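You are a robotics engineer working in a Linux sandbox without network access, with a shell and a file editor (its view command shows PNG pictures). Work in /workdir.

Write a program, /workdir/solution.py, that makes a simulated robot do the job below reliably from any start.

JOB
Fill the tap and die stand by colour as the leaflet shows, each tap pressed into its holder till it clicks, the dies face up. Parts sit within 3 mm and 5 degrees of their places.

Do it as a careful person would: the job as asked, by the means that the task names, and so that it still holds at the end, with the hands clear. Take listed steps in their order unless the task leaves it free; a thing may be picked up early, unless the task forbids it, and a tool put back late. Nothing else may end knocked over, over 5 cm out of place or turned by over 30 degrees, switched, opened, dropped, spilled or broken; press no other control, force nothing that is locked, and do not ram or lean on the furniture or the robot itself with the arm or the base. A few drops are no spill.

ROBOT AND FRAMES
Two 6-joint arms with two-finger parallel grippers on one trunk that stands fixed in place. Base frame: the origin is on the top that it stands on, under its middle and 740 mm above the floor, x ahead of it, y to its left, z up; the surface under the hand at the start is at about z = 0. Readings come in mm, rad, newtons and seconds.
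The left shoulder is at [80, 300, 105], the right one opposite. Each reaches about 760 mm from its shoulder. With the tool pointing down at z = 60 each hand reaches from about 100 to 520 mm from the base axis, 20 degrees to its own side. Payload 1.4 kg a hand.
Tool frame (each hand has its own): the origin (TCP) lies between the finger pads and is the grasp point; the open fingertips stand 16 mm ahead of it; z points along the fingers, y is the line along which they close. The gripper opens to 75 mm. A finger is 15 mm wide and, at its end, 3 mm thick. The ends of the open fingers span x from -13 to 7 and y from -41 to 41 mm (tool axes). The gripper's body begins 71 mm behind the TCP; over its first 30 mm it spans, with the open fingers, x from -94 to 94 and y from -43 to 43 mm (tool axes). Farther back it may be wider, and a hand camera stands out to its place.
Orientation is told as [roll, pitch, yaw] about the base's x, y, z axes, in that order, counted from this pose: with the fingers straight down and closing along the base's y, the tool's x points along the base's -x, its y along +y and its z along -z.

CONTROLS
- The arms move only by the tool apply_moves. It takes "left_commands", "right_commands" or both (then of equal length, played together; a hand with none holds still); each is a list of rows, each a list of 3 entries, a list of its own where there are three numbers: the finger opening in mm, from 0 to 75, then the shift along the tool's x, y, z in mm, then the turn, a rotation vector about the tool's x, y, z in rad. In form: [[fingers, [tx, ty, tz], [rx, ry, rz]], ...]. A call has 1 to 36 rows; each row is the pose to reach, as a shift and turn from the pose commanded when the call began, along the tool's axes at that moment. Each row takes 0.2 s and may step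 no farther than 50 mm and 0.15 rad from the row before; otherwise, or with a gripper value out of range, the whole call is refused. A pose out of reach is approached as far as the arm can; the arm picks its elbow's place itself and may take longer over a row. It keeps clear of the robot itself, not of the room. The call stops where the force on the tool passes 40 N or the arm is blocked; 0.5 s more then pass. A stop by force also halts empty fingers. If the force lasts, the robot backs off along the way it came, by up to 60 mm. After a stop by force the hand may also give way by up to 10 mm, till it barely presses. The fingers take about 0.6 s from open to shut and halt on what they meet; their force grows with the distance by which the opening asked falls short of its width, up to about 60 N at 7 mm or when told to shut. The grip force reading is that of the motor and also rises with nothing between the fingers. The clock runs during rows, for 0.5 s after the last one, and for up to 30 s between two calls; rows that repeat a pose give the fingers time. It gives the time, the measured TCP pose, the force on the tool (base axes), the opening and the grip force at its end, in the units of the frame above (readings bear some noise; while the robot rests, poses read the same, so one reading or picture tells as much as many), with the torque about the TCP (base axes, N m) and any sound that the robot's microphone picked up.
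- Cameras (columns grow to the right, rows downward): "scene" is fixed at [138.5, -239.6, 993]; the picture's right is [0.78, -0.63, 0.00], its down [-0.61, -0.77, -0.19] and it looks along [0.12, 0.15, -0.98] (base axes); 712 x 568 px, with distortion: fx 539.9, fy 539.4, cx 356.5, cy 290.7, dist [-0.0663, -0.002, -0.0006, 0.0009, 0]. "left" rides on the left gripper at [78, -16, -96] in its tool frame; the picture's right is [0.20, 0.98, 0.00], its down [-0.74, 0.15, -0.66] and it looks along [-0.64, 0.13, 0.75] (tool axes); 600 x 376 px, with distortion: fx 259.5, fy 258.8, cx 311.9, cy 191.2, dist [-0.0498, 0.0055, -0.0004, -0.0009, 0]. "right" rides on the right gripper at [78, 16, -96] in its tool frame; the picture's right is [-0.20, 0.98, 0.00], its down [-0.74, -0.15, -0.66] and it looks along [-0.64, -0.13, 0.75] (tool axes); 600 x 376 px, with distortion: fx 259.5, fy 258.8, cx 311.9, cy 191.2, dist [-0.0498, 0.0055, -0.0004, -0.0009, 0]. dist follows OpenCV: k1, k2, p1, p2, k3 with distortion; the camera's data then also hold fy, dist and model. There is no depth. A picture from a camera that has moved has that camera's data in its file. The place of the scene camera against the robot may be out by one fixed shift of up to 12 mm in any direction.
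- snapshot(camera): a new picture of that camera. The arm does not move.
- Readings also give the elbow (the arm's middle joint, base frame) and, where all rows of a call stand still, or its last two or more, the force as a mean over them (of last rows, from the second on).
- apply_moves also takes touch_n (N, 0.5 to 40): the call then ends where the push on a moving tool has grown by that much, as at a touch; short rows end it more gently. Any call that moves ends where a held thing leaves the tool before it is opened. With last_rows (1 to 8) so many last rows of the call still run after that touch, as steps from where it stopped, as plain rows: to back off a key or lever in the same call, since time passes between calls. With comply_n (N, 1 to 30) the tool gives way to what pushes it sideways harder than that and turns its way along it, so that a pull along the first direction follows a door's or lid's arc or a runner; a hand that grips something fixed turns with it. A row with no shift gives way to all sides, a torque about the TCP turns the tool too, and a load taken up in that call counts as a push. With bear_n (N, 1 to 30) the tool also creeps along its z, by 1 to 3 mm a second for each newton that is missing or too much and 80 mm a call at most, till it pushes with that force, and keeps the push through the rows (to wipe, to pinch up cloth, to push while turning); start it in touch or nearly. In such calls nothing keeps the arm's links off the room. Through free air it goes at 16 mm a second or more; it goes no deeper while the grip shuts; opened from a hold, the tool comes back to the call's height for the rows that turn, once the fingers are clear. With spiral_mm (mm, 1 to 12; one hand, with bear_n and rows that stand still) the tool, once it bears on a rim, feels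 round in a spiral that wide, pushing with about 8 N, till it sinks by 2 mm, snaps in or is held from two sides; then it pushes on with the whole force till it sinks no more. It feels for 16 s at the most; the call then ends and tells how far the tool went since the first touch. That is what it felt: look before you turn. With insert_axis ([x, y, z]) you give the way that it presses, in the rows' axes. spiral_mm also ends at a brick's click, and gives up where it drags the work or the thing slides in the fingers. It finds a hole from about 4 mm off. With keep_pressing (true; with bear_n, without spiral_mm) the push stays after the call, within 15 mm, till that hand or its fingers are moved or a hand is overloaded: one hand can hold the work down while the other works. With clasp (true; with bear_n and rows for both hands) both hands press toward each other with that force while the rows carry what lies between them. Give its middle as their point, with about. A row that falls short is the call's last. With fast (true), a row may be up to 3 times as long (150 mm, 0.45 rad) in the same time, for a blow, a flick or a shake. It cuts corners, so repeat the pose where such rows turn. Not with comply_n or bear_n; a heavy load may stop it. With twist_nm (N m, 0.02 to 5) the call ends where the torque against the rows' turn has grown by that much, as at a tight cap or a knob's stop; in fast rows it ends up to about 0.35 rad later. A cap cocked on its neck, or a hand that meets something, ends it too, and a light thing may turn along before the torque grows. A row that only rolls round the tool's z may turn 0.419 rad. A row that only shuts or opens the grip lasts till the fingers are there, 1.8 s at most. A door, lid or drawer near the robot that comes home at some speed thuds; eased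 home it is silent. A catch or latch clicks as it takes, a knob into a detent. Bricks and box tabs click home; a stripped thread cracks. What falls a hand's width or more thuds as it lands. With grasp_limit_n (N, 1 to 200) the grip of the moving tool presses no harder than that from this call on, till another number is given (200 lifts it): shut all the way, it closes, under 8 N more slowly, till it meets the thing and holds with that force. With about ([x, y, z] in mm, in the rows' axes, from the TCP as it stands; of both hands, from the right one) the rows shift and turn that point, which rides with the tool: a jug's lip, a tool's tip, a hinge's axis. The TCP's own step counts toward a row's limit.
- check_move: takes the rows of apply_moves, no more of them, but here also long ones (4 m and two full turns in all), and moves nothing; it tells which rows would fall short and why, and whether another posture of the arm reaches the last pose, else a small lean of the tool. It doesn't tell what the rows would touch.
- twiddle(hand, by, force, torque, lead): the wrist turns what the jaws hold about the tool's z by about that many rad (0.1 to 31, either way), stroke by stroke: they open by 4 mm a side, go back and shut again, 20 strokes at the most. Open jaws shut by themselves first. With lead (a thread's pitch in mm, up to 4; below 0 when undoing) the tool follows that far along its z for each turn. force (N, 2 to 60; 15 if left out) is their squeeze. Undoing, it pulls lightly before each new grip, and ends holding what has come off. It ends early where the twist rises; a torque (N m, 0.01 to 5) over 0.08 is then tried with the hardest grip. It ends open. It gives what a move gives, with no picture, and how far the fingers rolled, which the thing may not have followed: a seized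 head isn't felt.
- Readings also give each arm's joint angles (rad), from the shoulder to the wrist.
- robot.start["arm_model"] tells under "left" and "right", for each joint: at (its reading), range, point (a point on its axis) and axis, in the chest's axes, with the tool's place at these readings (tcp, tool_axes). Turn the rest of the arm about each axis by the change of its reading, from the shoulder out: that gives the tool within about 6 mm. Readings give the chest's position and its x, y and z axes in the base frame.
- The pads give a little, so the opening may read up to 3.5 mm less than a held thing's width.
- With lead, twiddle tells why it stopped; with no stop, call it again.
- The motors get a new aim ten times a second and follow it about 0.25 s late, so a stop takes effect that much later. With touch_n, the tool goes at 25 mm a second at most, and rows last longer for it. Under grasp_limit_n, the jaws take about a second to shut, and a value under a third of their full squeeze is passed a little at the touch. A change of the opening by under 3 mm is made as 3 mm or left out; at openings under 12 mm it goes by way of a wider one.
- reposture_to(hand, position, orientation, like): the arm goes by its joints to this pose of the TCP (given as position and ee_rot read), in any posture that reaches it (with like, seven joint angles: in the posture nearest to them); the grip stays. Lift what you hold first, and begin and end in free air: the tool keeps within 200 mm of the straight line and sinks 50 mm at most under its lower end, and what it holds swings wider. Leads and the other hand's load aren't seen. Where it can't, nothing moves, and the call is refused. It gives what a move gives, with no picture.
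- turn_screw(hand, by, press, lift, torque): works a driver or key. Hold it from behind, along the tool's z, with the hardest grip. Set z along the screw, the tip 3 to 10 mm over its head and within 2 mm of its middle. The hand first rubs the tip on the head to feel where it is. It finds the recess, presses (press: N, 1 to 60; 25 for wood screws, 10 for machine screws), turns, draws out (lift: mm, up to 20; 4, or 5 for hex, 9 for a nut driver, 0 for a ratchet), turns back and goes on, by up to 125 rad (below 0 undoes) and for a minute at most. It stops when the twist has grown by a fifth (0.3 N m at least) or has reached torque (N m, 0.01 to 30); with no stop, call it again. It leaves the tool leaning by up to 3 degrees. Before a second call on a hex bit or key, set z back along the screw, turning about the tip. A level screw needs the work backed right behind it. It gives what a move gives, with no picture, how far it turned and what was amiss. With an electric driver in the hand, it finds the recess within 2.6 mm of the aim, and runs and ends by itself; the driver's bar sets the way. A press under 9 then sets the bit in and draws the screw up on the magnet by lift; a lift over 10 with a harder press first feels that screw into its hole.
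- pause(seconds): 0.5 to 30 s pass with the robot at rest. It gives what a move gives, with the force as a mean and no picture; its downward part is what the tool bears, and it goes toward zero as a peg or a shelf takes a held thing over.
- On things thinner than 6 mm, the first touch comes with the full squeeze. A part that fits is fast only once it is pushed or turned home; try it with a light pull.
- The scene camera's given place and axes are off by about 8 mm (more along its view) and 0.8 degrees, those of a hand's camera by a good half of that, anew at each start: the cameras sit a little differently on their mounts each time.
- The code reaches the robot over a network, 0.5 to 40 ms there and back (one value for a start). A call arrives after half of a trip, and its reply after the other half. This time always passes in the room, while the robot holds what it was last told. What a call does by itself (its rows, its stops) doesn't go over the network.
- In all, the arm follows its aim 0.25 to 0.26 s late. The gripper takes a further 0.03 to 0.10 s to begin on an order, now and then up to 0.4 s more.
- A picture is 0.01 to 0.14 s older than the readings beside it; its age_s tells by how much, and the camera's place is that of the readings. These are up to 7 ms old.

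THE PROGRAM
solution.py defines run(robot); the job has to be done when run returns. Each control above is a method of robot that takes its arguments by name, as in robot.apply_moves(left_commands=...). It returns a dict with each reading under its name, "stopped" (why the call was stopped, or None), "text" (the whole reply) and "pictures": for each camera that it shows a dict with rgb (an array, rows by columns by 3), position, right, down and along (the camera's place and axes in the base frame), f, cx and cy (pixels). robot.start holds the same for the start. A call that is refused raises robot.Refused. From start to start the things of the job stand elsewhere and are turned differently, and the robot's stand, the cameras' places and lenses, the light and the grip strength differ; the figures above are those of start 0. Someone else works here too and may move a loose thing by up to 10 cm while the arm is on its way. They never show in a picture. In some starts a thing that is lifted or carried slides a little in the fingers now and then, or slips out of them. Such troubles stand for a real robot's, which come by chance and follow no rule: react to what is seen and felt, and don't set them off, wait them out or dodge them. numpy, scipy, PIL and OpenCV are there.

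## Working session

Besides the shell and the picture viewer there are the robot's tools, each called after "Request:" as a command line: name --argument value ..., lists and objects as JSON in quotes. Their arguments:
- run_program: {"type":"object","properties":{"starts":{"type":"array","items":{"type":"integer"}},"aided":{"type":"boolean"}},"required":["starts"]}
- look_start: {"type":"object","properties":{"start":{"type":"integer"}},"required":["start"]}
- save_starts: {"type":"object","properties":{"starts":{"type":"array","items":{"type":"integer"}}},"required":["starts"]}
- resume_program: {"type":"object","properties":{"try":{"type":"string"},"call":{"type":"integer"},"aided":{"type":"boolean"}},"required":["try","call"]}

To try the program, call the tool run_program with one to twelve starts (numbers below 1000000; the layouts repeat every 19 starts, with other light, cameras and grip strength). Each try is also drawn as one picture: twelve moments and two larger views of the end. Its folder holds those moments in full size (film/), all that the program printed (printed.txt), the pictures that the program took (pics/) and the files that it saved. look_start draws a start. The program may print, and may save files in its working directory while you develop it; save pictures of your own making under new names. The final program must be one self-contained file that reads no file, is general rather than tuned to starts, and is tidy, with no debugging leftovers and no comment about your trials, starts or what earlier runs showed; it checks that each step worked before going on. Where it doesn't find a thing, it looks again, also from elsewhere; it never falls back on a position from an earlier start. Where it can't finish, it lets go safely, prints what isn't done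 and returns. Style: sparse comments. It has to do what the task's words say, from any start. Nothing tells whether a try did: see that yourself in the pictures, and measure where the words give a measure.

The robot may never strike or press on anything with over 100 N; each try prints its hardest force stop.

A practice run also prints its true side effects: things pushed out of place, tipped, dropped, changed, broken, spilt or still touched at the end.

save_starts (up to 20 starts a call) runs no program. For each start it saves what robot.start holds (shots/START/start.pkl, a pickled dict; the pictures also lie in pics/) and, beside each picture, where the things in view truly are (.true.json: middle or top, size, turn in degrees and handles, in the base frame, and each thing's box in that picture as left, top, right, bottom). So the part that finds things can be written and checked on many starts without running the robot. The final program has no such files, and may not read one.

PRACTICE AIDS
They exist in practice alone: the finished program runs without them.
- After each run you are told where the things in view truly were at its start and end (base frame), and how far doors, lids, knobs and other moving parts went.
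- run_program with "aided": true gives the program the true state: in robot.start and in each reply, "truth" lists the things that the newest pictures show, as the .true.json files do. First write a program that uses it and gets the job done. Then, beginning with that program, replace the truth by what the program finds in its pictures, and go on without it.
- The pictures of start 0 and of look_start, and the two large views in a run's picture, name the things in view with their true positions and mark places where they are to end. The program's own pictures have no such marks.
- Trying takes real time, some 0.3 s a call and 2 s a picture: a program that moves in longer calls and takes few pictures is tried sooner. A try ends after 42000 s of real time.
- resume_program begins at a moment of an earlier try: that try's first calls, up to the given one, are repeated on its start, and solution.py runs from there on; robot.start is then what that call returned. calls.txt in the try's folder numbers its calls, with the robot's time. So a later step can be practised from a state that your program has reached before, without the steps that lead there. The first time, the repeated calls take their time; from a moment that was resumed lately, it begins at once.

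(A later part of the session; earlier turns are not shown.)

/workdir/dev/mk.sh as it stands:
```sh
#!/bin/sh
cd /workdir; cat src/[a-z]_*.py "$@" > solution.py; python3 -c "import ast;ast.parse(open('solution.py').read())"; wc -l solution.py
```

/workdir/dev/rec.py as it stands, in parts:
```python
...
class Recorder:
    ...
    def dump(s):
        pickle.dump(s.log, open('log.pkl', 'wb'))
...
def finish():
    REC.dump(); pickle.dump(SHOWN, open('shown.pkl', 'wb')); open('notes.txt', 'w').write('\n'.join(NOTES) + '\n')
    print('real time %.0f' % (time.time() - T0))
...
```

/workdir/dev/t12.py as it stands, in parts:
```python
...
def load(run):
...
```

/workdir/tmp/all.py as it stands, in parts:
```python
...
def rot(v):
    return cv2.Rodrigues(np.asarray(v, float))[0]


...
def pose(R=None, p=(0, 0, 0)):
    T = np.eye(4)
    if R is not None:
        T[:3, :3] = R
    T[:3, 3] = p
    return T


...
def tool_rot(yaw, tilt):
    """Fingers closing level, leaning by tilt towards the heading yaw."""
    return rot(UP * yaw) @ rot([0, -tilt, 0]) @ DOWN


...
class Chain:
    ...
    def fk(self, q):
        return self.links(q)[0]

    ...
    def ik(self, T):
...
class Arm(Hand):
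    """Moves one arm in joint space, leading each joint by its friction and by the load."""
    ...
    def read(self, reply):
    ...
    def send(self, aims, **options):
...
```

View /workdir/runs/011_start95/film.png

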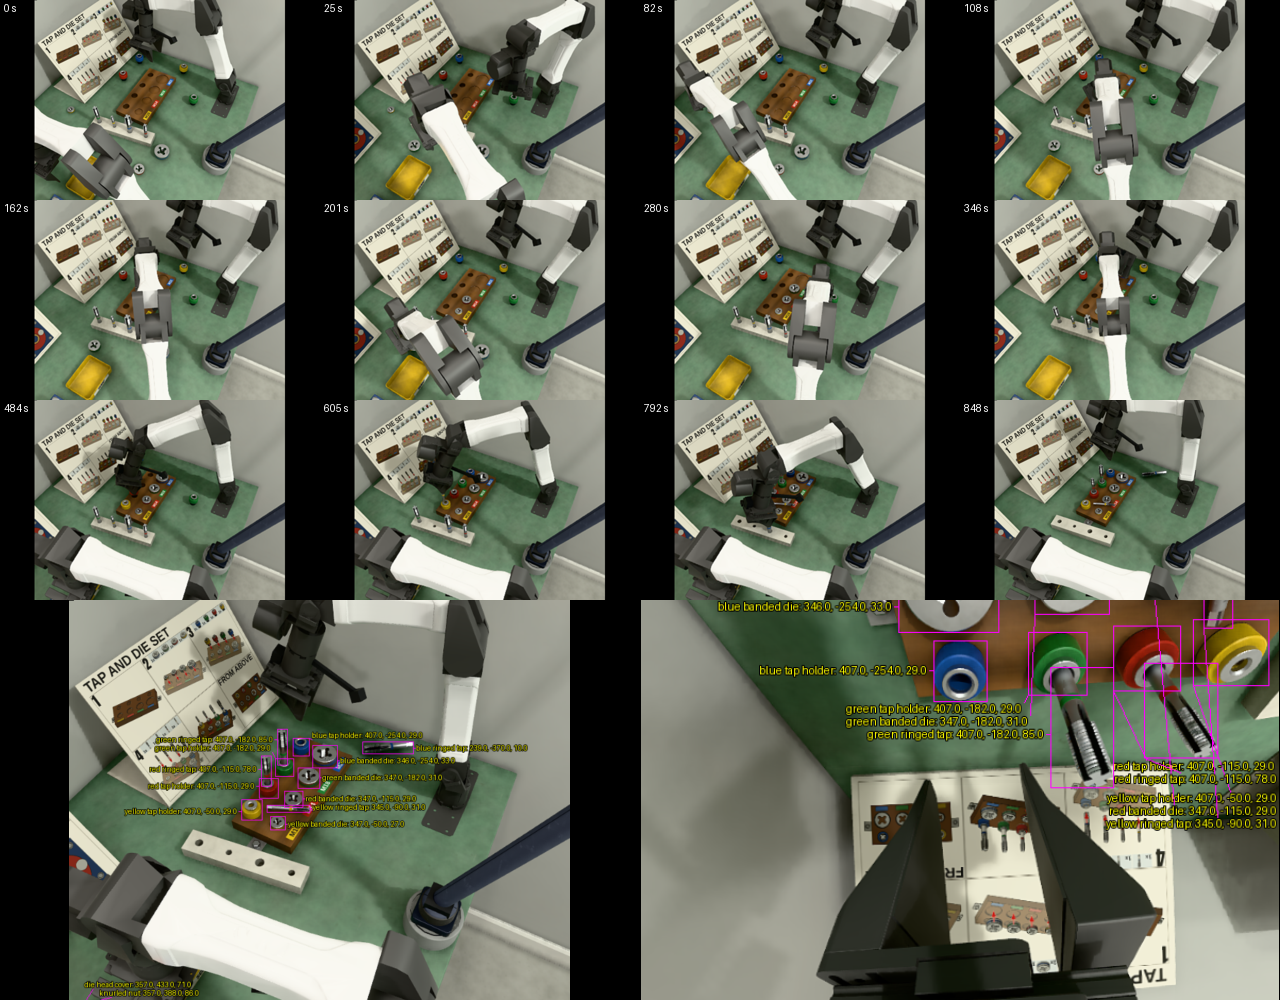

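```bash
cd /workdir && export OMP_NUM_THREADS=1 OPENBLAS_NUM_THREADS=1 && for r in "1 23" "34 63" "74 103" "114 143"; do python3 dev/t22.py 011_start95 $r | cut -c1-170; cp tmp/a.png tmp/a_${r// /_}.png; done
python3 - <<'EOF'
import cv2,numpy as np
ims=[cv2.imread(f'/workdir/tmp/a_{n}.png')[:,-420:] for n in ('1_23','34_63','74_103','114_143')]
cv2.imwrite('/workdir/tmp/a.png',np.hstack(ims))
EOF
```

```text
3 spot est centre [392.71  52.11  50.73] true [393.0, 54.0, 49.0] cam [281.6   -6.42 186.5 ]
5 spot est centre [391.65  49.57  52.53] true [393.0, 54.0, 49.0] cam [289.26  -0.45 157.82]
8 spot est centre [390.4   51.12  53.2 ] true [393.0, 54.0, 49.0] cam [292.44  -1.04 145.54]
10 gripped est centre [391.61  49.95  53.07] true [394.0, 53.0, 49.0] cam [292.52  -0.77 145.6 ]
13 est [-0.23  0.24 77.05] true [ 2.  3. 74.] err [ 2.23  2.76 -3.05] holder err [ 1.16  2.09 -0.43] axis [0.01 0.02 1.  ] 1
15 est [ 2.82 -2.1  71.86] true [ 4.  0. 69.] err [ 1.18  2.1  -2.86] holder err [ 2.35  1.66 -0.39] axis [0.   0.01 1.  ] 1
17 est [-1.24  0.8  78.83] true [ 0.  3. 76.] err [ 1.24  2.2  -2.83] holder err [ 2.39  1.07 -0.45] axis [-0.  0.  1.] 1
19 est [-0.68  1.47 78.09] true [ 1.  4. 77.] err [ 1.68  2.53 -1.09] holder err [ 1.75  1.31 -0.32] axis [-0.  0.  1.] 1
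21 est [ 0.19 -0.87 68.66] true [ 2.  1. 67.] err [ 1.81  1.87 -1.66] holder err [ 2.04  1.4  -0.48] axis [-0.  0.  1.] 1
23 est [ 0.84 -0.26 69.1 ] true [ 2.  2. 68.] err [ 1.16  2.26 -1.1 ] holder err [ 2.9   0.52 -0.26] axis [-0.  0.  1.] 1
36 spot est centre [264.66  34.97  55.1 ] true [265.0, 36.0, 54.0] cam [148.25 -23.75 188.63]
38 spot est centre [264.65  33.9   55.92] true [265.0, 36.0, 54.0] cam [156.39 -17.37 163.3 ]
48 spot est centre [262.91  34.85  57.  ] true [265.0, 36.0, 54.0] cam [164.49 -17.58 155.21]
50 gripped est centre [262.23  36.18  56.88] true [264.0, 37.0, 54.0] cam [164.83 -17.83 154.78]
53 est [-4.53  1.84 77.36] true [-5.  2. 78.] err [-0.47  0.16  0.64] holder err [ 2.75  1.96 -0.24] axis [0.03 0.   1.  ] 2
55 est [-1.03  4.17 75.28] true [-1.  5. 76.] err [0.03 0.83 0.72] holder err [ 2.44  1.83 -0.36] axis [ 0.01 -0.01  1.  ] 0
57 est [ 1.    1.72 78.22] true [ 0.  2. 80.] err [-1.    0.28  1.78] holder err [ 2.65  2.77 -0.15] axis [ 0.01 -0.    1.  ] 0
59 est [ 1.09 -0.01 83.26] true [ 1.  0. 84.] err [-0.09  0.01  0.74] holder err [ 2.11  2.74 -0.4 ] axis [ 0. -0.  1.] 0
61 est [ 0.75 -0.31 76.4 ] true [ 1.  0. 77.] err [0.25 0.31 0.6 ] holder err [ 2.8   1.36 -0.35] axis [ 0. -0.  1.] 0
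63 est [ 0.34 -0.25 74.47] true [ 0.  0. 75.] err [-0.34  0.25  0.53] holder err [ 3.16  0.44 -0.4 ] axis [ 0. -0.  1.] 0
76 spot est centre [458.07  63.01  60.95] true [458.0, 62.0, 61.0] cam [333.32 -23.39 162.48]
78 spot est centre [458.42  61.86  61.29] true [458.0, 62.0, 61.0] cam [347.14 -13.28 142.5 ]
88 spot est centre [457.64  62.18  61.99] true [458.0, 62.0, 61.0] cam [356.23  -7.95 136.39]
90 gripped est centre [456.84  63.19  62.25] true [457.0, 63.0, 61.0] cam [356.53  -8.01 136.35]
93 est [-2.81  4.21 90.66] true [-5.  4. 92.] err [-2.19 -0.21  1.34] holder err [3.4  2.07 0.46] axis [ 0. -0.  1.] 0
95 est [-0.81 -1.38 92.79] true [-3. -1. 94.] err [-2.19  0.38  1.21] holder err [3.35 1.88 0.37] axis [-0.  0.  1.] 0
97 est [-3.25  1.81 90.83] true [-6.  1. 92.] err [-2.75 -0.81  1.17] holder err [3.9  1.55 0.62] axis [ 0. -0.  1.] 0
99 est [-5.99 -1.2  85.77] true [-8. -1. 86.] err [-2.01  0.2   0.23] holder err [3.14 1.78 0.44] axis [0. 0. 1.] 0
101 est [ 1.18  0.83 79.25] true [-2.  1. 80.] err [-3.18  0.17  0.75] holder err [3.2  1.76 0.71] axis [0. 0. 1.] 0
103 est [ 0.98  0.07 83.18] true [-2.  0. 84.] err [-2.98 -0.07  0.82] holder err [3.42 1.83 0.49] axis [0. 0. 1.] 0
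116 spot est centre [329.81  46.    64.72] true [330.0, 44.0, 64.0] cam [227.75 -47.41 203.67]
118 spot est centre [333.14  47.33  66.6 ] true [332.0, 48.0, 64.0] cam [238.28 -37.12 188.43]
128 spot est centre [328.35  45.38  67.75] true [330.0, 45.0, 64.0] cam [252.01 -30.68 175.4 ]
130 gripped est centre [327.62  45.84  68.16] true [330.0, 45.0, 64.0] cam [252.44 -30.82 175.63]
133 est [-7.82  1.34 88.03] true [-9.  1. 87.] err [-1.18 -0.34 -1.03] holder err [3.73 1.33 0.18] axis [0.03 0.   1.  ] 1
135 est [-2.13 -2.22 97.99] true [-3. -2. 97.] err [-0.87  0.22 -0.99] holder err [2.99 1.17 0.02] axis [-0.02 -0.    1.  ] 2
137 est [-0.24 -6.28 88.8 ] true [-2. -6. 89.] err [-1.76  0.28  0.2 ] holder err [3.95 1.99 0.25] axis [0.01 0.01 1.  ] 0
139 est [-3.19 -4.72 89.71] true [-4. -5. 89.] err [-0.81 -0.28 -0.71] holder err [3.36 0.44 0.04] axis [ 0.01 -0.    1.  ] 0
141 est [-6.38  0.71 82.44] true [-7.  1. 82.] err [-0.62  0.29 -0.44] holder err [3.08 1.19 0.  ] axis [ 0.02 -0.    1.  ] 1
143 est [ 0.14  1.59 84.56] true [-1.  1. 85.] err [-1.14 -0.59  0.44] holder err [3.29 2.26 0.18] axis [ 0.01 -0.    1.  ] 1
```

View /workdir/tmp/a.png

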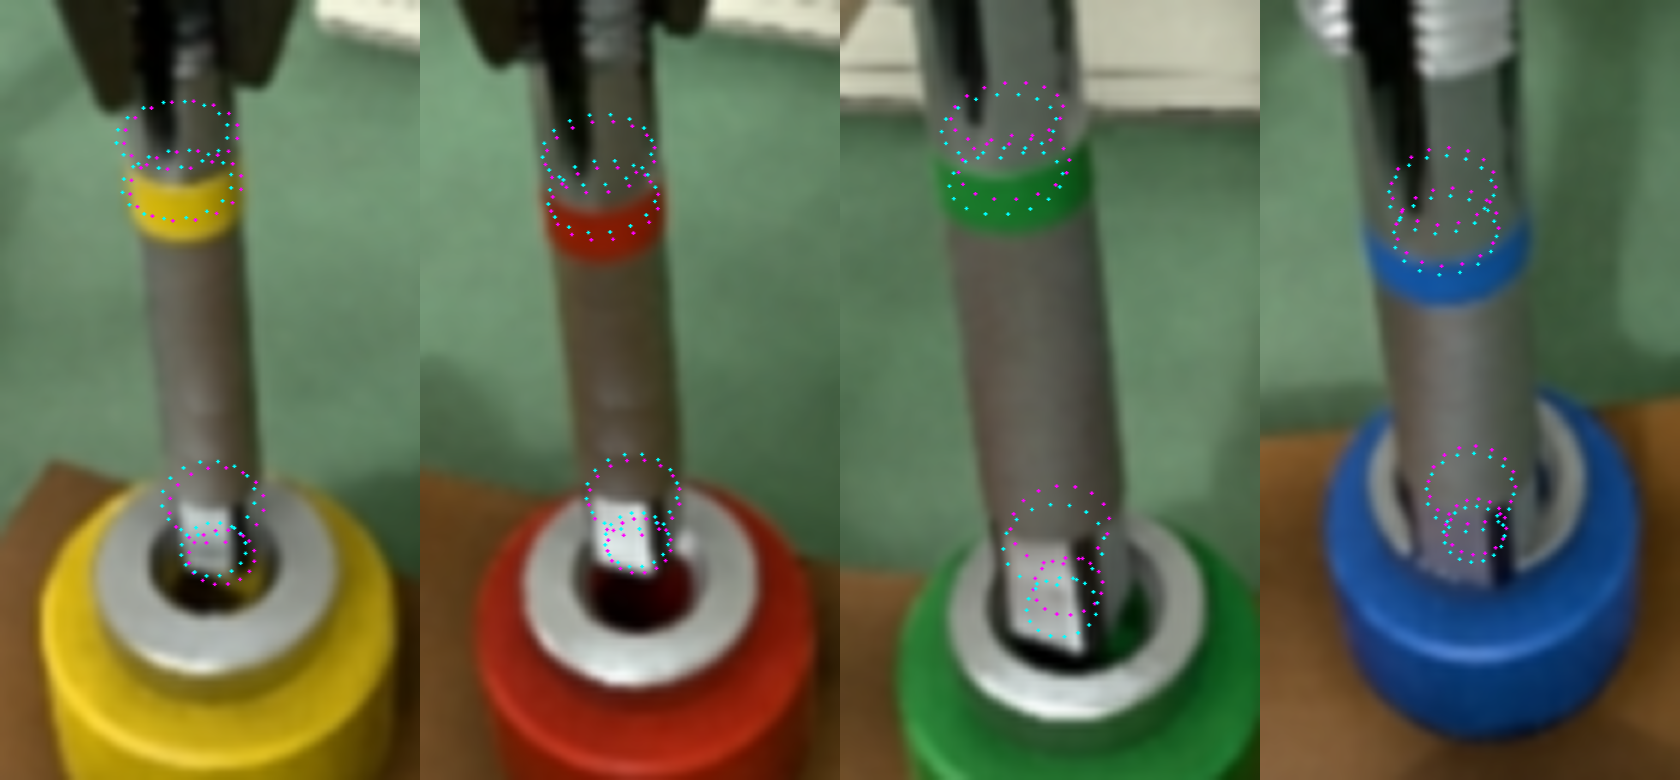

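```bash
cd /workdir && cat > dev/t24.py <<'EOF'
exec(open('/workdir/dev/lib.py').read())
def trace_run(run,side):
    log=pickle.load(open(f'/workdir/runs/{run}/log.pkl','rb'))
    class R: start=log[0][2]
    arm=Arm(R,side); T=arm.chain.fk(arm.q); out=[]
    for n,(name,kw,r) in enumerate(log):
        if name=='apply_moves' and side+'_commands' in kw:
            rows=kw[side+'_commands']; q0=arm.q; a0=arm.chain.ik(T)
            T=T@pose(rot(rows[-1][2]),rows[-1][1]); arm.read(r)
            out.append((n,len(rows),q0,arm.q,a0,arm.chain.ik(T)))
    return out
if __name__=='__main__':
    o=trace_run('010_start95','right')
    np.set_printoptions(precision=0,suppress=True,linewidth=200,formatter={'float':lambda x:'%4.0f'%x})
    for n,k,q0,q1,a0,a1 in o:
        if 516<=n<=575: print(n,k,'pull',(a1-q0)*1e3,'moved',(q1-q0)*1e3,'lag',(a1-q1)*1e3)
EOF
python3 dev/t24.py
```

```text
516 2 pull [-477  -91  174   50  196  558] moved [   0   -1   -8    4   17   -0] lag [-477  -89  181   46  179  559]
517 2 pull [-475  -88  218   21  160  561] moved [  -0   -0   15    2    3   -0] lag [-475  -88  203   19  157  562]
518 2 pull [-479  -93  170    8  188  578] moved [   1    1  -16   -6    1   10] lag [-480  -94  185   14  187  568]
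519 2 pull [-476  -88  215   26  162  562] moved [   0   -0    3   -0   -1   -2] lag [-476  -88  212   26  163  564]
521 2 pull [-476  -88  212   26  163  564] moved [   1   -1    6   -2   -3    2] lag [-477  -87  206   27  166  562]
523 7 pull [-480  -62   -9  213  163  558] moved [  -1   37 -249  205   -2   -1] lag [-479  -99  240    8  165  559]
524 9 pull [-567 -557  788 -118  140  459] moved [-197 -280  399 -120  -78 -213] lag [-370 -276  390    2  218  672]
526 2 pull [-378 -293  447  -86  224  627] moved [  -8  -10   58  -49   -4   -5] lag [-371 -283  389  -37  228  632]
528 2 pull [-375 -260  360  -29  220  638] moved [   0   -0   -2   -3   -3    1] lag [-375 -259  361  -26  223  637]
529 2 pull [-374 -255  375  -21  225  673] moved [   0    0    0   -0    3   10] lag [-375 -256  375  -21  223  663]
530 2 pull [-374 -255  374  -19  225  677] moved [  -1    0   -0   -0    1   17] lag [-374 -255  374  -19  224  660]
531 2 pull [-363 -274  379   -7  231  677] moved [  -0   -2   10   -0   -0   10] lag [-363 -272  368   -7  231  667]
532 2 pull [-375 -256  348  -15  236  623] moved [  -1    1    0   -1   -0   -5] lag [-373 -257  347  -14  236  628]
533 2 pull [-365 -278  336    0  254  666] moved [  -1   -1  -13    1    0    3] lag [-364 -277  349   -1  254  663]
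534 2 pull [-372 -255  396  -22  215  672] moved [   0    1    5   -0   -0    6] lag [-372 -256  390  -22  215  667]
536 2 pull [-375 -259  357  -16  236  621] moved [  -0    0   -8   -0    0  -11] lag [-375 -259  365  -16  236  632]
537 2 pull [-373 -256  397  -22  216  670] moved [   0   -0    1   -0    0    7] lag [-373 -255  396  -22  215  663]
538 2 pull [-373 -255  395  -22  216  651] moved [  -0    0    0    0   -1    0] lag [-373 -255  395  -22  216  651]
539 2 pull [-373 -256  395  -22  216  651] moved [  -0    0    0   -0    0   -0] lag [-372 -256  395  -22  216  651]
540 2 pull [-373 -256  396  -22  216  651] moved [  -0   -0    0    0    0   -0] lag [-373 -256  396  -23  216  651]
541 2 pull [-373 -256  395  -22  216  651] moved [   0   -0    0    0   -0    0] lag [-373 -256  395  -23  216  651]
543 2 pull [-363 -275  385   -7  231  675] moved [  -0   -1   13   -1   -0    1] lag [-362 -274  372   -7  231  673]
544 2 pull [-374 -259  356  -17  233  662] moved [  -0    1   -7    0    1    9] lag [-374 -260  363  -17  233  653]
545 2 pull [-385 -231  395  -39  201  640] moved [   2    4    1   -1    2    1] lag [-387 -235  394  -38  200  639]
546 2 pull [-389 -224  396  -43  194  638] moved [   0    6    0    1   -1   -1] lag [-389 -230  396  -44  195  639]
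547 2 pull [-392 -221  401  -50  187  637] moved [  -0    1   -0    1   -1   -1] lag [-392 -222  402  -50  189  638]
549 2 pull [-387 -236  351    4  196  640] moved [  -1   10  -28   28    1   -0] lag [-385 -245  379  -23  195  640]
551 2 pull [-356 -285  390  -36  259  666] moved [   2  -28   32  -29    8    2] lag [-358 -257  358   -7  251  665]
553 2 pull [-385 -227  362  -25  217  665] moved [  -3    2    0   -2   -2    6] lag [-382 -229  361  -23  219  659]
554 2 pull [-385 -233  367  -26  218  677] moved [  -0    1   -2    0   -0   22] lag [-384 -234  368  -26  218  655]
555 2 pull [-385 -234  368  -26  218  657] moved [  -0   -0   -0   -0    0   -0] lag [-384 -234  369  -26  218  657]
556 2 pull [-385 -234  369  -26  218  658] moved [   0    0   -0   -0   -0    0] lag [-385 -234  369  -26  218  658]
557 2 pull [-373 -253  372  -12  226  668] moved [  -0   -0   -1    1    0    8] lag [-373 -253  372  -14  226  659]
558 2 pull [-385 -233  369  -26  218  639] moved [   0    0    1   -1   -0   -0] lag [-385 -234  369  -25  218  639]
559 2 pull [-373 -254  372  -12  226  633] moved [  -0   -0   -1    1    0   -3] lag [-373 -253  373  -13  226  636]
560 2 pull [-373 -254  372  -12  226  665] moved [   0    0   -0    0   -0    3] lag [-373 -254  372  -13  226  662]
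562 2 pull [-373 -253  372  -12  226  625] moved [   0    0   -0   -0    0   -7] lag [-373 -253  372  -12  226  632]
563 2 pull [-373 -253  372  -12  226  626] moved [  -0   -0   -0   -0   -0   -1] lag [-373 -253  372  -12  226  627]
564 2 pull [-383 -232  386  -28  208  622] moved [  -0    3   -0    0    0   -8] lag [-382 -235  387  -28  208  630]
565 2 pull [-374 -254  374  -13  224  666] moved [  -0    1    0    0    0    1] lag [-374 -255  373  -14  224  665]
566 2 pull [-374 -254  374  -14  224  665] moved [   0   -0   -0   -0    1    8] lag [-375 -254  374  -13  223  658]
567 2 pull [-374 -254  373  -13  224  646] moved [  -0    1   -1    0   -1   -0] lag [-374 -255  374  -13  225  646]
568 2 pull [-373 -253  392  -17  213  651] moved [   1    0    1   -0    1   -0] lag [-374 -253  391  -17  212  651]
569 2 pull [-375 -254  373  -13  224  630] moved [  -2   -0   -0   -1   -1   -1] lag [-373 -253  373  -13  225  631]
571 2 pull [-387 -227  394  -35  201  639] moved [   1    4    1   -1    1    1] lag [-388 -231  393  -34  200  638]
572 2 pull [-389 -224  396  -38  196  638] moved [  -0    5    0    0    1    0] lag [-389 -229  395  -39  195  638]
573 2 pull [-393 -220  401  -44  188  637] moved [   1    1   -0   -0    0    0] lag [-394 -221  402  -44  188  636]
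575 2 pull [-387 -234  347   13  198  640] moved [  -0   13  -38   30   -0   -1] lag [-387 -248  385  -17  198  641]
```

```bash
cd /workdir && python3 - <<'EOF'
exec(open('/workdir/dev/t24.py').read().replace("__name__=='__main__'","False"))
o=trace_run('010_start95','right')
np.set_printoptions(precision=0,suppress=True,linewidth=200,formatter={'float':lambda x:'%4.0f'%x})
for n,k,q0,q1,a0,a1 in o[:75]:
    print(n,k,'pull',(a1-q0)*1e3,'moved',(q1-q0)*1e3,'lag',(a1-q1)*1e3)
EOF
```

```text
1 8 pull [ -15 -496  396 -190   30  -38] moved [  -2 -473  367 -164   18  -19] lag [ -13  -22   30  -26   12  -19]
6 12 pull [ -28 -195  183  222   72  787] moved [ -20 -183  167  210   57  770] lag [  -9  -12   15   12   14   17]
10 12 pull [ 192  -55  129   54  -73 -790] moved [ 187  -40  112   45  -57 -771] lag [   5  -15   17    9  -15  -18]
15 8 pull [ 354   13 -177 -272  -14   19] moved [ 345    5 -163 -252  -12    8] lag [   9    8  -13  -20   -2   11]
19 16 pull [ 564   25   89  234  -42 -780] moved [ 561   19   71  222  -26 -759] lag [   2    6   17   12  -16  -21]
24 12 pull [-128  101 -194 -244   54  768] moved [-121   92 -182 -224   39  749] lag [  -7    9  -12  -20   15   19]
28 13 pull [-143  248 -219  110  287  901] moved [  -0    1   -1   -4    2    8] lag [-143  247 -218  114  286  892]
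33 12 pull [-753 -304  299   98   24  117] moved [-705  201 -159  121 -207 -846] lag [ -47 -505  458  -24  231  963]
37 13 pull [ 519 -502  422  293  356 2428] moved [   5 -311  251   67  199  857] lag [ 514 -191  171  226  157 1571]
42 6 pull [ 689 -424  290  440  139 2073] moved [-343  -18   45  -16   15   -9] lag [1033 -406  245  456  124 2082]
365 2 pull [1033 -406  245  456  124 2082] moved [  -3  -10   12   -9    9   -6] lag [1036 -395  234  465  115 2089]
366 7 pull [ 742 -809  738  291  128 1768] moved [-172  123  292 -398  -44 -180] lag [ 914 -932  446  689  171 1948]
368 4 pull [ 714 -966  575  591  169 1736] moved [   4   44   87 -130    2   -6] lag [ 711 -1010  487  722  167 1742]
370 3 pull [ 602 -1033  544  671  168 1671] moved [   7   32   31  -62    5   23] lag [ 595 -1064  514  734  164 1648]
372 2 pull [ 595 -1064  514  734  164 1648] moved [   2    0   -0   -2    2    3] lag [ 593 -1065  514  736  162 1645]
374 3 pull [ 586 -1027  391  813  199 1633] moved [   0  -11  -43   63   -2   -0] lag [ 586 -1016  434  749  201 1633]
375 25 pull [1253  401 -396   68  107  999] moved [1483  -59   53   -2   13  175] lag [-229  460 -449   71   94  824]
376 2 pull [-232  476 -432   36  140  785] moved [  -0   11   24  -26   17   -2] lag [-232  465 -457   62  124  787]
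377 2 pull [-232  472 -439   36  131  822] moved [   0   -0    1   -2   -0    3] lag [-232  472 -441   38  131  819]
378 2 pull [-235  452 -459   73  111  807] moved [  -2   -1   -1    2   -1   -1] lag [-233  453 -458   71  113  809]
379 2 pull [-233  453 -458   71  113  809] moved [  -1    0   -0    0   -0   -2] lag [-232  453 -458   71  113  811]
380 5 pull [-218  382 -578  254  124  812] moved [ -12  -66 -128  183   -0  -13] lag [-206  448 -450   71  124  825]
382 2 pull [-206  448 -450   71  124  825] moved [   3    0   -1    1    2    0] lag [-209  448 -449   70  122  824]
383 3 pull [-192  455 -408   30  138  865] moved [   7  -19   33  -24   13   12] lag [-199  474 -442   54  126  852]
385 4 pull [-211  522 -371  -65   83  838] moved [   5   45   72 -105   -3    4] lag [-216  477 -443   39   86  834]
387 3 pull [-218  502 -416  -12   85  831] moved [   7   28   37  -65    0    3] lag [-226  473 -453   54   85  828]
389 2 pull [-226  473 -453   54   85  828] moved [   0    1   -0   -2   -1    2] lag [-226  472 -453   55   86  826]
391 3 pull [-229  438 -528  154  122  811] moved [  -3   -9  -40   58    3   -4] lag [-226  447 -488   97  119  814]
392 17 pull [-1043  500 -615  158   79  587] moved [-606  785 -1096  298    4   -5] lag [-437 -286  481 -140   75  591]
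394 3 pull [-429 -259  519 -199   74  623] moved [   6    8   37  -42   -3    2] lag [-435 -266  482 -157   77  621]
396 2 pull [-438 -259  476 -145   79  605] moved [  -2    9    0   -0    1   -1] lag [-437 -267  475 -145   78  606]
397 2 pull [-440 -259  481 -150   73  604] moved [  -1    2    1   -1    0    1] lag [-440 -261  480 -149   73  603]
398 2 pull [-441 -255  484 -153   69  603] moved [  -0   15   -2   -3    3   -0] lag [-441 -271  486 -151   66  603]
400 3 pull [-426 -303  517 -199   84  627] moved [   2   -3   34  -35   -2    2] lag [-429 -300  483 -164   87  625]
401 2 pull [-437 -302  515 -191   86  593] moved [  -5    0   20  -23   -0   -4] lag [-432 -302  494 -169   86  597]
402 2 pull [-434 -298  516 -193   85  630] moved [  -1   -8   14  -13   -0    1] lag [-434 -290  502 -180   86  629]
404 2 pull [-434 -265  482 -156   81  608] moved [   1    1    0    0    1   -0] lag [-436 -265  481 -156   80  608]
405 2 pull [-436 -265  481 -156   80  608] moved [   1   -0   -0    0    0   -0] lag [-437 -265  481 -157   80  609]
406 5 pull [-414 -330  345   35   91  640] moved [   1  -22 -108  142   -1   -0] lag [-415 -307  454 -107   91  640]
408 2 pull [-415 -307  454 -107   91  640] moved [   0   -0   -0    1   -0    0] lag [-415 -307  454 -108   92  640]
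409 12 pull [-873 -756 1019 -400  197  566] moved [-403  -99  208 -302  -14    3] lag [-470 -657  812  -98  212  563]
411 4 pull [-504 -558  886 -251  191  504] moved [  -0   43   14  -76    3   -6] lag [-504 -602  872 -175  188  510]
413 3 pull [-512 -564  896 -236  185  516] moved [  -0   19   19  -38    0    2] lag [-512 -582  877 -198  184  514]
414 2 pull [-499 -608  875 -202  189  490] moved [   1   -1   18  -19   -3  -14] lag [-500 -607  857 -182  192  504]
415 2 pull [-504 -615  824 -153  213  512] moved [  -0   -0   -5    0    6    2] lag [-504 -615  829 -153  208  510]
417 2 pull [-504 -615  829 -153  208  510] moved [  -1    0   -5    3   -1   -1] lag [-503 -615  835 -156  209  511]
419 3 pull [-496 -670  771  -65  212  513] moved [  -1   -2  -40   55   -2    1] lag [-496 -667  811 -120  214  512]
420 8 pull [ -29 -662  749  -68  203  500] moved [ 248 -291  323  -28  -77 -196] lag [-277 -371  426  -40  280  696]
422 2 pull [-269 -362  449  -66  294  736] moved [   4   -2   33  -31    2    6] lag [-273 -360  417  -35  292  730]
424 2 pull [-296 -343  416  -55  289  731] moved [   1    1   -0  -13    1   21] lag [-296 -344  416  -42  288  710]
426 2 pull [-289 -341  416  -10  263  692] moved [  -0   -0    0   12    0   -6] lag [-289 -341  415  -22  263  698]
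427 2 pull [-295 -342  416  -52  286  698] moved [  -0    0    0  -13    0    1] lag [-295 -342  415  -38  286  697]
428 2 pull [-289 -341  416  -10  264  712] moved [  -1    0   -0   10   -0   -0] lag [-288 -342  416  -21  264  713]
429 2 pull [-298 -347  396  -27  285  717] moved [  -0   -0   -2    0    0    6] lag [-298 -347  399  -27  285  710]
430 2 pull [-295 -344  417  -46  285  718] moved [  -1    0    0   -6    0    5] lag [-295 -344  417  -41  284  713]
431 2 pull [-293 -344  418  -29  276  726] moved [  -0    0   -0   -1    0    7] lag [-293 -344  418  -28  276  720]
432 2 pull [-290 -344  418  -14  265  711] moved [   1   -0    0    0    0   -2] lag [-290 -344  418  -14  264  714]
433 2 pull [-290 -343  418  -14  265  712] moved [  -0    0    0    1    0   -0] lag [-290 -344  418  -15  264  712]
435 2 pull [-290 -340  414   -1  278  714] moved [   0   -0    0   -0    6   -0] lag [-290 -340  414   -1  272  715]
436 2 pull [-290 -342  416   -9  263  686] moved [  -0    0   -0    4   -1  -12] lag [-289 -342  416  -13  264  698]
437 2 pull [-303 -313  433  -48  248  703] moved [   0   16   -0   -2   -0    1] lag [-303 -329  433  -47  249  703]
438 2 pull [-305 -322  436  -53  244  702] moved [  -0    5    0   -2    0   -0] lag [-305 -328  435  -51  244  702]
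439 2 pull [-308 -320  440  -57  239  701] moved [  -1    6   -0   -1   -1    0] lag [-307 -327  440  -57  240  701]
441 3 pull [-273 -367  469  -81  304  733] moved [   3  -15   67  -77    3    3] lag [-276 -352  403   -5  301  730]
442 2 pull [-284 -360  424  -27  292  698] moved [  -4    0   -0    0   -2   -3] lag [-280 -360  424  -27  294  701]
443 3 pull [-294 -313  457  -69  273  731] moved [   1    2    9  -11    1    3] lag [-294 -315  448  -58  272  728]
445 2 pull [-286 -329  422  -28  265  715] moved [   2   -1   -0    0   -2   -1] lag [-289 -328  422  -28  267  716]
446 2 pull [-289 -328  422  -28  267  716] moved [  -2   -0   -0    0   -1    0] lag [-287 -328  422  -28  268  716]
447 5 pull [-249 -448  312  182  285  732] moved [  -8  -97  -51  131   -5  -13] lag [-242 -352  363   51  290  745]
449 2 pull [-242 -352  363   51  290  745] moved [  -1   -0   -1    1   -0   -0] lag [-241 -351  363   50  291  746]
450 13 pull [ 598 -243  341  326   33  588] moved [ 412 -593  575  402   79 -623] lag [ 186  350 -234  -76  -46 1211]
452 4 pull [ 159  393 -127 -247  -60 1184] moved [   4   44  103 -128   -2   -3] lag [ 155  349 -229 -118  -58 1187]
454 2 pull [ 158  374 -200 -174  -56 1216] moved [   3   15   40  -59   -1    4] lag [ 156  359 -240 -115  -55 1212]
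456 2 pull [ 156  359 -240 -115  -55 1212] moved [  -0   -0    2   -4   -0    3] lag [ 156  359 -242 -111  -54 1209]
458 3 pull [ 157  316 -322   14  -13 1203] moved [  -4  -22  -52   60    3   -4] lag [ 161  338 -271  -46  -16 1207]
```

```bash
cd /workdir && python3 - <<'EOF'
import pickle
log=pickle.load(open('/workdir/runs/010_start95/log.pkl','rb'))
for n,(name,kw,r) in enumerate(log):
    if name=='apply_moves':
        ex=[l for l in r['text'].split('\n') if not l.startswith(('left_','right_','chest','clock')) and 'joints allow' not in l]
        if ex or r['stopped']: print(n,list(kw),r['stopped'],ex)
EOF
python3 - <<'EOF'
s=open('/workdir/dev/t24.py').read()
s=s.replace("T=T@pose(rot(rows[-1][2]),rows[-1][1]); arm.read(r)","T=T if 'out of reach' in r['text'] else T@pose(rot(rows[-1][2]),rows[-1][1]); arm.read(r)")
open('/workdir/dev/t24.py','w').write(s)
EOF
python3 dev/t24.py | head -50
```

```text
28 ['right_commands'] None ['right hand out of reach, approached as far as the arm can: row 1 (row 1: the arm would meet the other arm; short by 6.0 mm and 0.122 rad)']
29 ['left_commands'] None ['left hand out of reach, approached as far as the arm can: row 1 (row 1: the arm would meet the other arm; short by 7.0 mm and 0.122 rad)']
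516 2 pull [  -1    3  -29   22   36   -2] moved [   0   -1   -8    4   17   -0] lag [  -1    4  -22   18   19   -2]
517 2 pull [  -1    3   19    0    9   -2] moved [  -0   -0   15    2    3   -0] lag [  -0    3    3   -2    6   -1]
518 2 pull [  -1    3  -35  -20    9   26] moved [   1    1  -16   -6    1   10] lag [  -1    2  -20  -14    8   17]
519 2 pull [  -1    3   17    1    9   -0] moved [   0   -0    3   -0   -1   -2] lag [  -1    3   14    1   10    2]
521 2 pull [  -1    3   14    1   10    2] moved [   1   -1    6   -2   -3    2] lag [  -2    4    8    3   13   -1]
523 7 pull [   0   63 -271  221   10    1] moved [  -1   37 -249  205   -2   -1] lag [   1   26  -22   16   12    2]
524 9 pull [-206 -311  422 -114  -70 -201] moved [-197 -280  399 -120  -78 -213] lag [  -8  -31   24    6    8   12]
526 2 pull [ -15  -43   80  -78  -14  -20] moved [  -8  -10   58  -49   -4   -5] lag [  -8  -33   22  -29  -11  -15]
528 2 pull [  -1   -6  -20   -8  -12   -0] moved [   0   -0   -2   -3   -3    1] lag [  -1   -6  -18   -5   -9   -1]
529 2 pull [  -1   -6    1   -8    6   29] moved [   0    0    0   -0    3   10] lag [  -2   -6    1   -8    3   19]
530 2 pull [  -1   -6    1   -8    6   32] moved [  -1    0   -0   -0    1   17] lag [  -1   -6    1   -8    5   16]
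531 2 pull [  -1  -32   22   -8    6   22] moved [  -0   -2   10   -0   -0   10] lag [  -1  -30   11   -8    6   12]
532 2 pull [  -1   -6  -26   -8    6  -18] moved [  -1    1    0   -1   -0   -5] lag [   0   -7  -27   -7    6  -13]
533 2 pull [  -1  -32  -24   -8    6   21] moved [  -1   -1  -13    1    0    3] lag [  -0  -32  -12   -9    6   18]
534 2 pull [  -1   -6   22   -8    6   22] moved [   0    1    5   -0   -0    6] lag [  -1   -7   17   -8    6   17]
536 2 pull [  -1   -6  -20   -8    6  -19] moved [  -0    0   -8   -0    0  -11] lag [  -1   -6  -12   -8    5   -8]
537 2 pull [  -1   -6   22   -8    6   21] moved [   0   -0    1   -0    0    7] lag [  -2   -6   21   -8    5   14]
538 2 pull [  -1   -6   21   -8    6    2] moved [  -0    0    0    0   -1    0] lag [  -1   -6   21   -8    6    2]
539 2 pull [  -1   -6   21   -8    6    2] moved [  -0    0    0   -0    0   -0] lag [  -1   -6   21   -8    5    2]
540 2 pull [  -1   -6   21   -8    6    2] moved [  -0   -0    0    0    0   -0] lag [  -1   -6   21   -8    6    2]
541 2 pull [  -1   -6   20   -8    6    2] moved [   0   -0    0    0   -0    0] lag [  -1   -6   20   -8    6    2]
543 2 pull [  -1  -32   25   -8    6   19] moved [  -0   -1   13   -1   -0    1] lag [  -1  -30   12   -8    6   18]
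544 2 pull [  -1   -6  -21   -8    6   20] moved [  -0    1   -7    0    1    9] lag [  -1   -7  -14   -8    5   11]
545 2 pull [  -1   27    0   -8    5    0] moved [   2    4    1   -1    2    1] lag [  -4   23   -1   -7    4   -0]
546 2 pull [  -2   33   -0   -7    5    0] moved [   0    6    0    1   -1   -1] lag [  -2   27   -0   -8    6    1]
547 2 pull [  -2   38   -0   -7    5    0] moved [  -0    1   -0    1   -1   -1] lag [  -1   37    0   -8    7    2]
549 2 pull [  -1   27  -52   42    6    1] moved [  -1   10  -28   28    1   -0] lag [   0   17  -25   15    5    1]
551 2 pull [   8  -54   48  -57   24   15] moved [   2  -28   32  -29    8    2] lag [   6  -27   16  -28   16   13]
553 2 pull [  -1   28  -26   -7    6   29] moved [  -3    2    0   -2   -2    6] lag [   2   26  -26   -6    8   23]
554 2 pull [  -1   24  -24   -7    6   41] moved [  -0    1   -2    0   -0   22] lag [  -1   24  -22   -8    6   19]
555 2 pull [  -1   24  -22   -7    6   21] moved [  -0   -0   -0   -0    0   -0] lag [  -1   24  -22   -7    6   21]
556 2 pull [  -1   24  -22   -7    6   21] moved [   0    0   -0   -0   -0    0] lag [  -1   24  -22   -7    6   21]
557 2 pull [  -1   -3   -2   -8    6   22] moved [  -0   -0   -1    1    0    8] lag [  -1   -3   -1   -9    6   13]
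558 2 pull [  -1   25  -22   -7    6    2] moved [   0    0    1   -1   -0   -0] lag [  -1   25  -23   -6    6    3]
559 2 pull [  -1   -3   -2   -8    6  -13] moved [  -0   -0   -1    1    0   -3] lag [  -1   -3   -1   -8    6  -10]
560 2 pull [  -1   -3   -2   -8    6   19] moved [   0    0   -0    0   -0    3] lag [  -2   -4   -2   -8    6   16]
562 2 pull [  -1   -3   -2   -8    6  -21] moved [   0    0   -0   -0    0   -7] lag [  -1   -3   -2   -8    6  -14]
563 2 pull [  -1   -3   -2   -8    6  -20] moved [  -0   -0   -0   -0   -0   -1] lag [  -1   -3   -2   -8    6  -19]
564 2 pull [  -1   23   -2   -7    6  -19] moved [  -0    3   -0    0    0   -8] lag [  -1   21   -2   -8    6  -11]
565 2 pull [  -1   -3   -2   -8    6   20] moved [  -0    1    0    0    0    1] lag [  -1   -4   -2   -8    6   19]
566 2 pull [  -1   -3   -2   -8    6   20] moved [   0   -0   -0   -0    1    8] lag [  -2   -3   -2   -7    5   12]
567 2 pull [  -1   -3   -2   -8    6    1] moved [  -0    1   -1    0   -1   -0] lag [  -1   -4   -1   -8    7    1]
568 2 pull [  -1   -3   17   -7    6    1] moved [   1    0    1   -0    1   -0] lag [  -2   -3   16   -7    5    1]
569 2 pull [  -1   -3   -2   -8    6  -16] moved [  -2   -0   -0   -1   -1   -1] lag [   0   -3   -2   -7    7  -14]
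571 2 pull [  -1   32   -3   -7    6    1] moved [   1    4    1   -1    1    1] lag [  -2   28   -3   -6    6   -1]
572 2 pull [  -2   35   -3   -7    6    1] moved [  -0    5    0    0    1    0] lag [  -1   30   -3   -7    5    1]
573 2 pull [  -2   41   -3   -7    6    1] moved [   1    1   -0   -0    0    0] lag [  -3   40   -3   -7    6    0]
575 2 pull [  -1   29  -56   44    6    1] moved [  -0   13  -38   30   -0   -1] lag [  -1   15  -18   14    6    2]
```

```bash
cd /workdir && cat > dev/e8.py <<'EOF'


def run(robot):
    global REC
    REC = Recorder(robot)
    arm = Arm(REC, 'right'); rng = np.random.default_rng(1)
    out = []
    for p, tilt in (((380, -120, 150), 0.35), ((330, -260, 140), 0.0)):
        q0 = arm.chain.ik(pose(tool_rot(np.arctan2(p[1] + 300, p[0] - 60) + 0.2, tilt), p))
        arm.run([q0])
        lead = np.array([6, 13, 14, 12, 10, 14]) * 1e-3
        for mode in range(4):
            for k in range(10):
                t = q0 + rng.uniform(-6e-3, 6e-3, 6); s = np.array([1, 1, 1, 1, 1, 1]) * (1 if p[0] > 350 else -1)
                back = t - s * (lead + 0.02); end = t + s * lead
                rows = [[back, end, end], [back, back, end, end], [back, back, end + s * 0.012, end, end],
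                        [back, back, end - s * 0.01, end - s * 0.005, end, end]][mode]
                arm.send(rows); out.append((p[0], mode, t, s, arm.q.copy()))
        for k in range(24):
            s = np.ones(6) * (1 if k // 12 == 0 else -1); a = (k % 12) * 0.004 + 0.016
            q = arm.q.copy(); mid = q0 * 0 + q
            arm.send([mid + s * a, mid]); out.append((p[0], 10, q, s * a, arm.q.copy()))
    pickle.dump(out, open('out.pkl', 'wb')); finish()
EOF
dev/mk.sh dev/rec.py dev/e8.py
```

```text
1588 solution.py
```

Request:
run_program --starts '[95,96]'

```text
start 95: the program ran to its end; ended at 197 s after 130 calls; force stops 0; side effects: none; picture: runs/012_start95/film.png
truly, at the start (base frame, mm): yellow tap holder middle [290.0, -361.0, 23.0], turned 132.0 degrees; yellow banded die middle [612.0, 63.0, 6.0], turned -15.0 degrees; red tap holder middle [514.0, -192.0, 23.0], turned -66.0 degrees; red banded die middle [226.0, 153.0, 7.0], turned -102.0 degrees; green tap holder middle [177.0, -210.0, 23.0], turned 175.0 degrees; green banded die middle [418.0, 154.0, 9.0], turned 21.0 degrees; blue tap holder middle [508.0, -326.0, 23.0], turned -82.0 degrees; blue banded die middle [186.0, 59.0, 11.0], turned -77.0 degrees; yellow ringed tap middle [393.0, 54.0, 49.0], turned -82.0 degrees; red ringed tap middle [264.0, 36.0, 54.0], turned -82.0 degrees; green ringed tap middle [457.0, 63.0, 61.0], turned -82.0 degrees; blue ringed tap middle [329.0, 45.0, 64.0], turned -82.0 degrees; knurled nut middle [357.0, 388.0, 86.0], turned -90.0 degrees; scrap tray middle [357.0, 261.0, 15.0], turned -90.0 degrees; chaser middle [333.0, 409.0, 45.0], turned -135.0 degrees; pipe guide middle [357.0, 433.0, 77.0], turned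 -90.0 degrees
truly, at the end (base frame, mm): yellow tap holder middle [290.0, -361.0, 23.0], turned 132.0 degrees; yellow banded die middle [612.0, 63.0, 6.0], turned -15.0 degrees; red tap holder middle [514.0, -192.0, 23.0], turned -66.0 degrees; red banded die middle [226.0, 153.0, 7.0], turned -102.0 degrees; green tap holder middle [177.0, -210.0, 23.0], turned 175.0 degrees; green banded die middle [418.0, 154.0, 9.0], turned 21.0 degrees; blue tap holder middle [508.0, -326.0, 23.0], turned -82.0 degrees; blue banded die middle [186.0, 59.0, 11.0], turned -77.0 degrees; yellow ringed tap middle [393.0, 54.0, 49.0], turned -82.0 degrees; red ringed tap middle [264.0, 36.0, 54.0], turned -82.0 degrees; green ringed tap middle [457.0, 63.0, 61.0], turned -82.0 degrees; blue ringed tap middle [329.0, 45.0, 64.0], turned -82.0 degrees; knurled nut middle [357.0, 388.0, 86.0], turned -90.0 degrees; scrap tray middle [357.0, 261.0, 15.0], turned -90.0 degrees; chaser middle [333.0, 409.0, 45.0], turned -135.0 degrees; pipe guide middle [357.0, 433.0, 77.0], turned -90.0 degrees
real time 86

start 96: the program ran to its end; ended at 193 s after 130 calls; force stops 0; side effects: none; picture: runs/012_start96/film.png
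truly, at the start (base frame, mm): yellow tap holder middle [257.0, -346.0, 23.0], turned -69.0 degrees; yellow banded die middle [472.0, 208.0, 6.0], turned 40.0 degrees; red tap holder middle [416.0, -304.0, 23.0], turned 95.0 degrees; red banded die middle [298.0, 153.0, 7.0], turned -95.0 degrees; green tap holder middle [148.0, -312.0, 23.0], turned 107.0 degrees; green banded die middle [403.0, 138.0, 9.0], turned -86.0 degrees; blue tap holder middle [331.0, -356.0, 23.0], turned 104.0 degrees; blue banded die middle [31.0, 103.0, 11.0], turned 172.0 degrees; yellow ringed tap middle [310.0, 60.0, 49.0], turned -94.0 degrees; red ringed tap middle [180.0, 69.0, 54.0], turned -94.0 degrees; green ringed tap middle [374.0, 56.0, 61.0], turned -94.0 degrees; blue ringed tap middle [245.0, 64.0, 64.0], turned -94.0 degrees; knurled nut middle [307.0, 388.0, 86.0], turned -90.0 degrees; scrap tray middle [307.0, 261.0, 15.0], turned -90.0 degrees; pipe guide middle [307.0, 433.0, 77.0], turned -90.0 degrees; die head cover middle [307.0, 433.0, 71.0], turned -90.0 degrees
truly, at the end (base frame, mm): yellow tap holder middle [257.0, -346.0, 23.0], turned -69.0 degrees; yellow banded die middle [472.0, 208.0, 6.0], turned 40.0 degrees; red tap holder middle [416.0, -304.0, 23.0], turned 95.0 degrees; red banded die middle [298.0, 153.0, 7.0], turned -95.0 degrees; green tap holder middle [148.0, -312.0, 23.0], turned 107.0 degrees; green banded die middle [403.0, 138.0, 9.0], turned -86.0 degrees; blue tap holder middle [331.0, -356.0, 23.0], turned 104.0 degrees; blue banded die middle [31.0, 103.0, 11.0], turned 172.0 degrees; yellow ringed tap middle [310.0, 60.0, 49.0], turned -94.0 degrees; red ringed tap middle [180.0, 69.0, 54.0], turned -94.0 degrees;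 green ringed tap middle [374.0, 56.0, 61.0], turned -94.0 degrees; blue ringed tap middle [245.0, 64.0, 64.0], turned -94.0 degrees; knurled nut middle [307.0, 388.0, 86.0], turned -90.0 degrees; scrap tray middle [307.0, 261.0, 15.0], turned -90.0 degrees; pipe guide middle [307.0, 433.0, 77.0], turned -90.0 degrees; die head cover middle [307.0, 433.0, 71.0], turned -90.0 degrees
real time 85
```

```bash
cd /workdir && python3 - <<'EOF'
import pickle,numpy as np
np.set_printoptions(precision=1,suppress=True,linewidth=200,formatter={'float':lambda x:'%5.1f'%x})
for r in ('012_start95','012_start96'):
    o=pickle.load(open(f'runs/{r}/out.pkl','rb'))
    for p in (380,330):
        for m in range(4):
            e=np.array([(q-t)*s for P,M,t,s,q in o if P==p and M==m])*1e3
            print(r,p,m,'mean',e[1:].mean(0),'sd',e[1:].std(0))
    if r=='012_start95':
        for P,M,t,s,q in o:
            if M==10 and P==380: print(s[0]*1e3,(q-t)*1e3)
EOF
```

```text
012_start95 380 0 mean [ -1.9  -7.2   6.9  -4.8  -3.5  -0.9] sd [  2.2   4.6   7.3   4.0   2.0   2.2]
012_start95 380 1 mean [ -2.1 -12.0   9.2  -6.0  -4.2  -1.0] sd [  4.2   3.0   4.3   3.8   2.6   4.6]
012_start95 380 2 mean [  6.3  -4.7   8.6   1.8   2.8   3.7] sd [  1.7   5.5   9.4   4.1   1.0   2.1]
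012_start95 380 3 mean [ -0.3  -9.5   1.9  -2.6  -2.9   1.5] sd [  1.9   3.8   7.5   3.6   2.4   3.5]
012_start95 330 0 mean [ -1.2  -2.0  -7.9   2.5  -2.5   1.4] sd [  2.2   2.8   5.5   5.1   2.3   2.4]
012_start95 330 1 mean [ -1.9  -2.9  -6.5   0.5  -5.7   0.2] sd [  1.8   1.7   3.5   3.4   1.2   2.3]
012_start95 330 2 mean [  5.6   2.4   1.2   6.4  -1.5   5.6] sd [  2.8   2.6   4.7   2.9   1.0   3.0]
012_start95 330 3 mean [  0.8  -3.3  -7.0   1.0  -3.1   3.6] sd [  2.3   3.5   4.9   3.4   2.3   2.0]
16.0 [  2.6  -0.3   1.5  -0.5  -1.8   2.2]
20.0 [  3.0  -1.5   5.3   0.4   0.1   2.8]
24.0 [ 10.6   0.7  -0.1   1.0   4.2   6.0]
28.0 [  8.6  -0.5   5.5   0.6   2.7   5.5]
32.0 [ 12.9  -0.6  15.7   1.7   6.2   9.1]
36.00000000000001 [ 14.6   0.6  14.1   5.0   6.5  11.3]
40.0 [ 13.3   3.9  21.4  10.9  12.1  13.2]
44.0 [  9.8   7.4  20.3  13.4  13.0  14.3]
48.0 [  3.8  10.6  24.2  15.5  17.4  17.2]
52.00000000000001 [  2.8  14.3  13.5  22.9  18.8  12.2]
56.0 [  0.4  16.0  25.2  18.6  15.2  12.4]
60.0 [  7.0  15.2  19.4  18.8  21.1  20.9]
-16.0 [ -0.5   0.0   0.4  -0.5  -0.2  -1.7]
-20.0 [ -1.3  -0.5   0.5  -1.5   0.2   0.4]
-24.0 [ -3.5   0.7  -0.9  -3.6  -0.9  -0.3]
-28.0 [ -8.5  -0.2   0.7  -5.3  -2.0  -3.7]
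-32.0 [ -9.6  -1.5   2.2 -11.7  -2.0  -3.8]
-36.00000000000001 [ -7.0  -2.1  -2.0  -7.7  -3.9  -4.6]
-40.0 [ -8.1  -3.4  -7.7  -6.6  -6.2  -3.9]
-44.0 [-11.2 -17.1  -6.0 -16.9  -8.6 -15.9]
-48.0 [ -8.3 -24.3  -0.9 -23.4 -10.9 -16.7]
-52.00000000000001 [ -6.5 -24.2 -16.8 -10.8 -13.9 -19.4]
-56.0 [ -7.5 -20.4 -17.4 -15.4 -14.5 -19.6]
-60.0 [ -4.7 -21.5 -18.3 -13.5 -15.7 -19.1]
012_start96 380 0 mean [ -1.2  -3.4  -3.7  -0.3  -1.0  -1.2] sd [  2.2   4.1   6.6   3.5   2.1   1.7]
012_start96 380 1 mean [  0.4  -5.8  -5.1  -0.0  -1.8   0.1] sd [  2.1   3.3   3.6   3.4   2.3   1.9]
012_start96 380 2 mean [  4.8  -0.8   2.5   4.8   2.2   3.2] sd [  2.1   2.0   4.0   3.3   1.2   1.6]
012_start96 380 3 mean [ -1.5  -6.2  -2.5  -2.8  -2.3   1.3] sd [  1.9   1.9   3.1   2.4   2.4   2.0]
012_start96 330 0 mean [ -4.1  -0.5  -0.7  -2.1  -0.5  -3.4] sd [  1.7   2.3   4.6   2.8   1.7   2.2]
012_start96 330 1 mean [ -3.6  -3.7  -2.0  -0.5  -1.7  -3.1] sd [  3.0   3.2   5.3   2.9   1.9   2.8]
012_start96 330 2 mean [  1.8   3.7   1.5   7.2   2.0  -1.8] sd [  2.0   3.8   4.2   2.5   0.9   1.9]
012_start96 330 3 mean [ -5.1  -4.5  -3.6   0.7  -2.4  -3.0] sd [  1.9   2.0   4.1   3.0   2.8   2.0]
```

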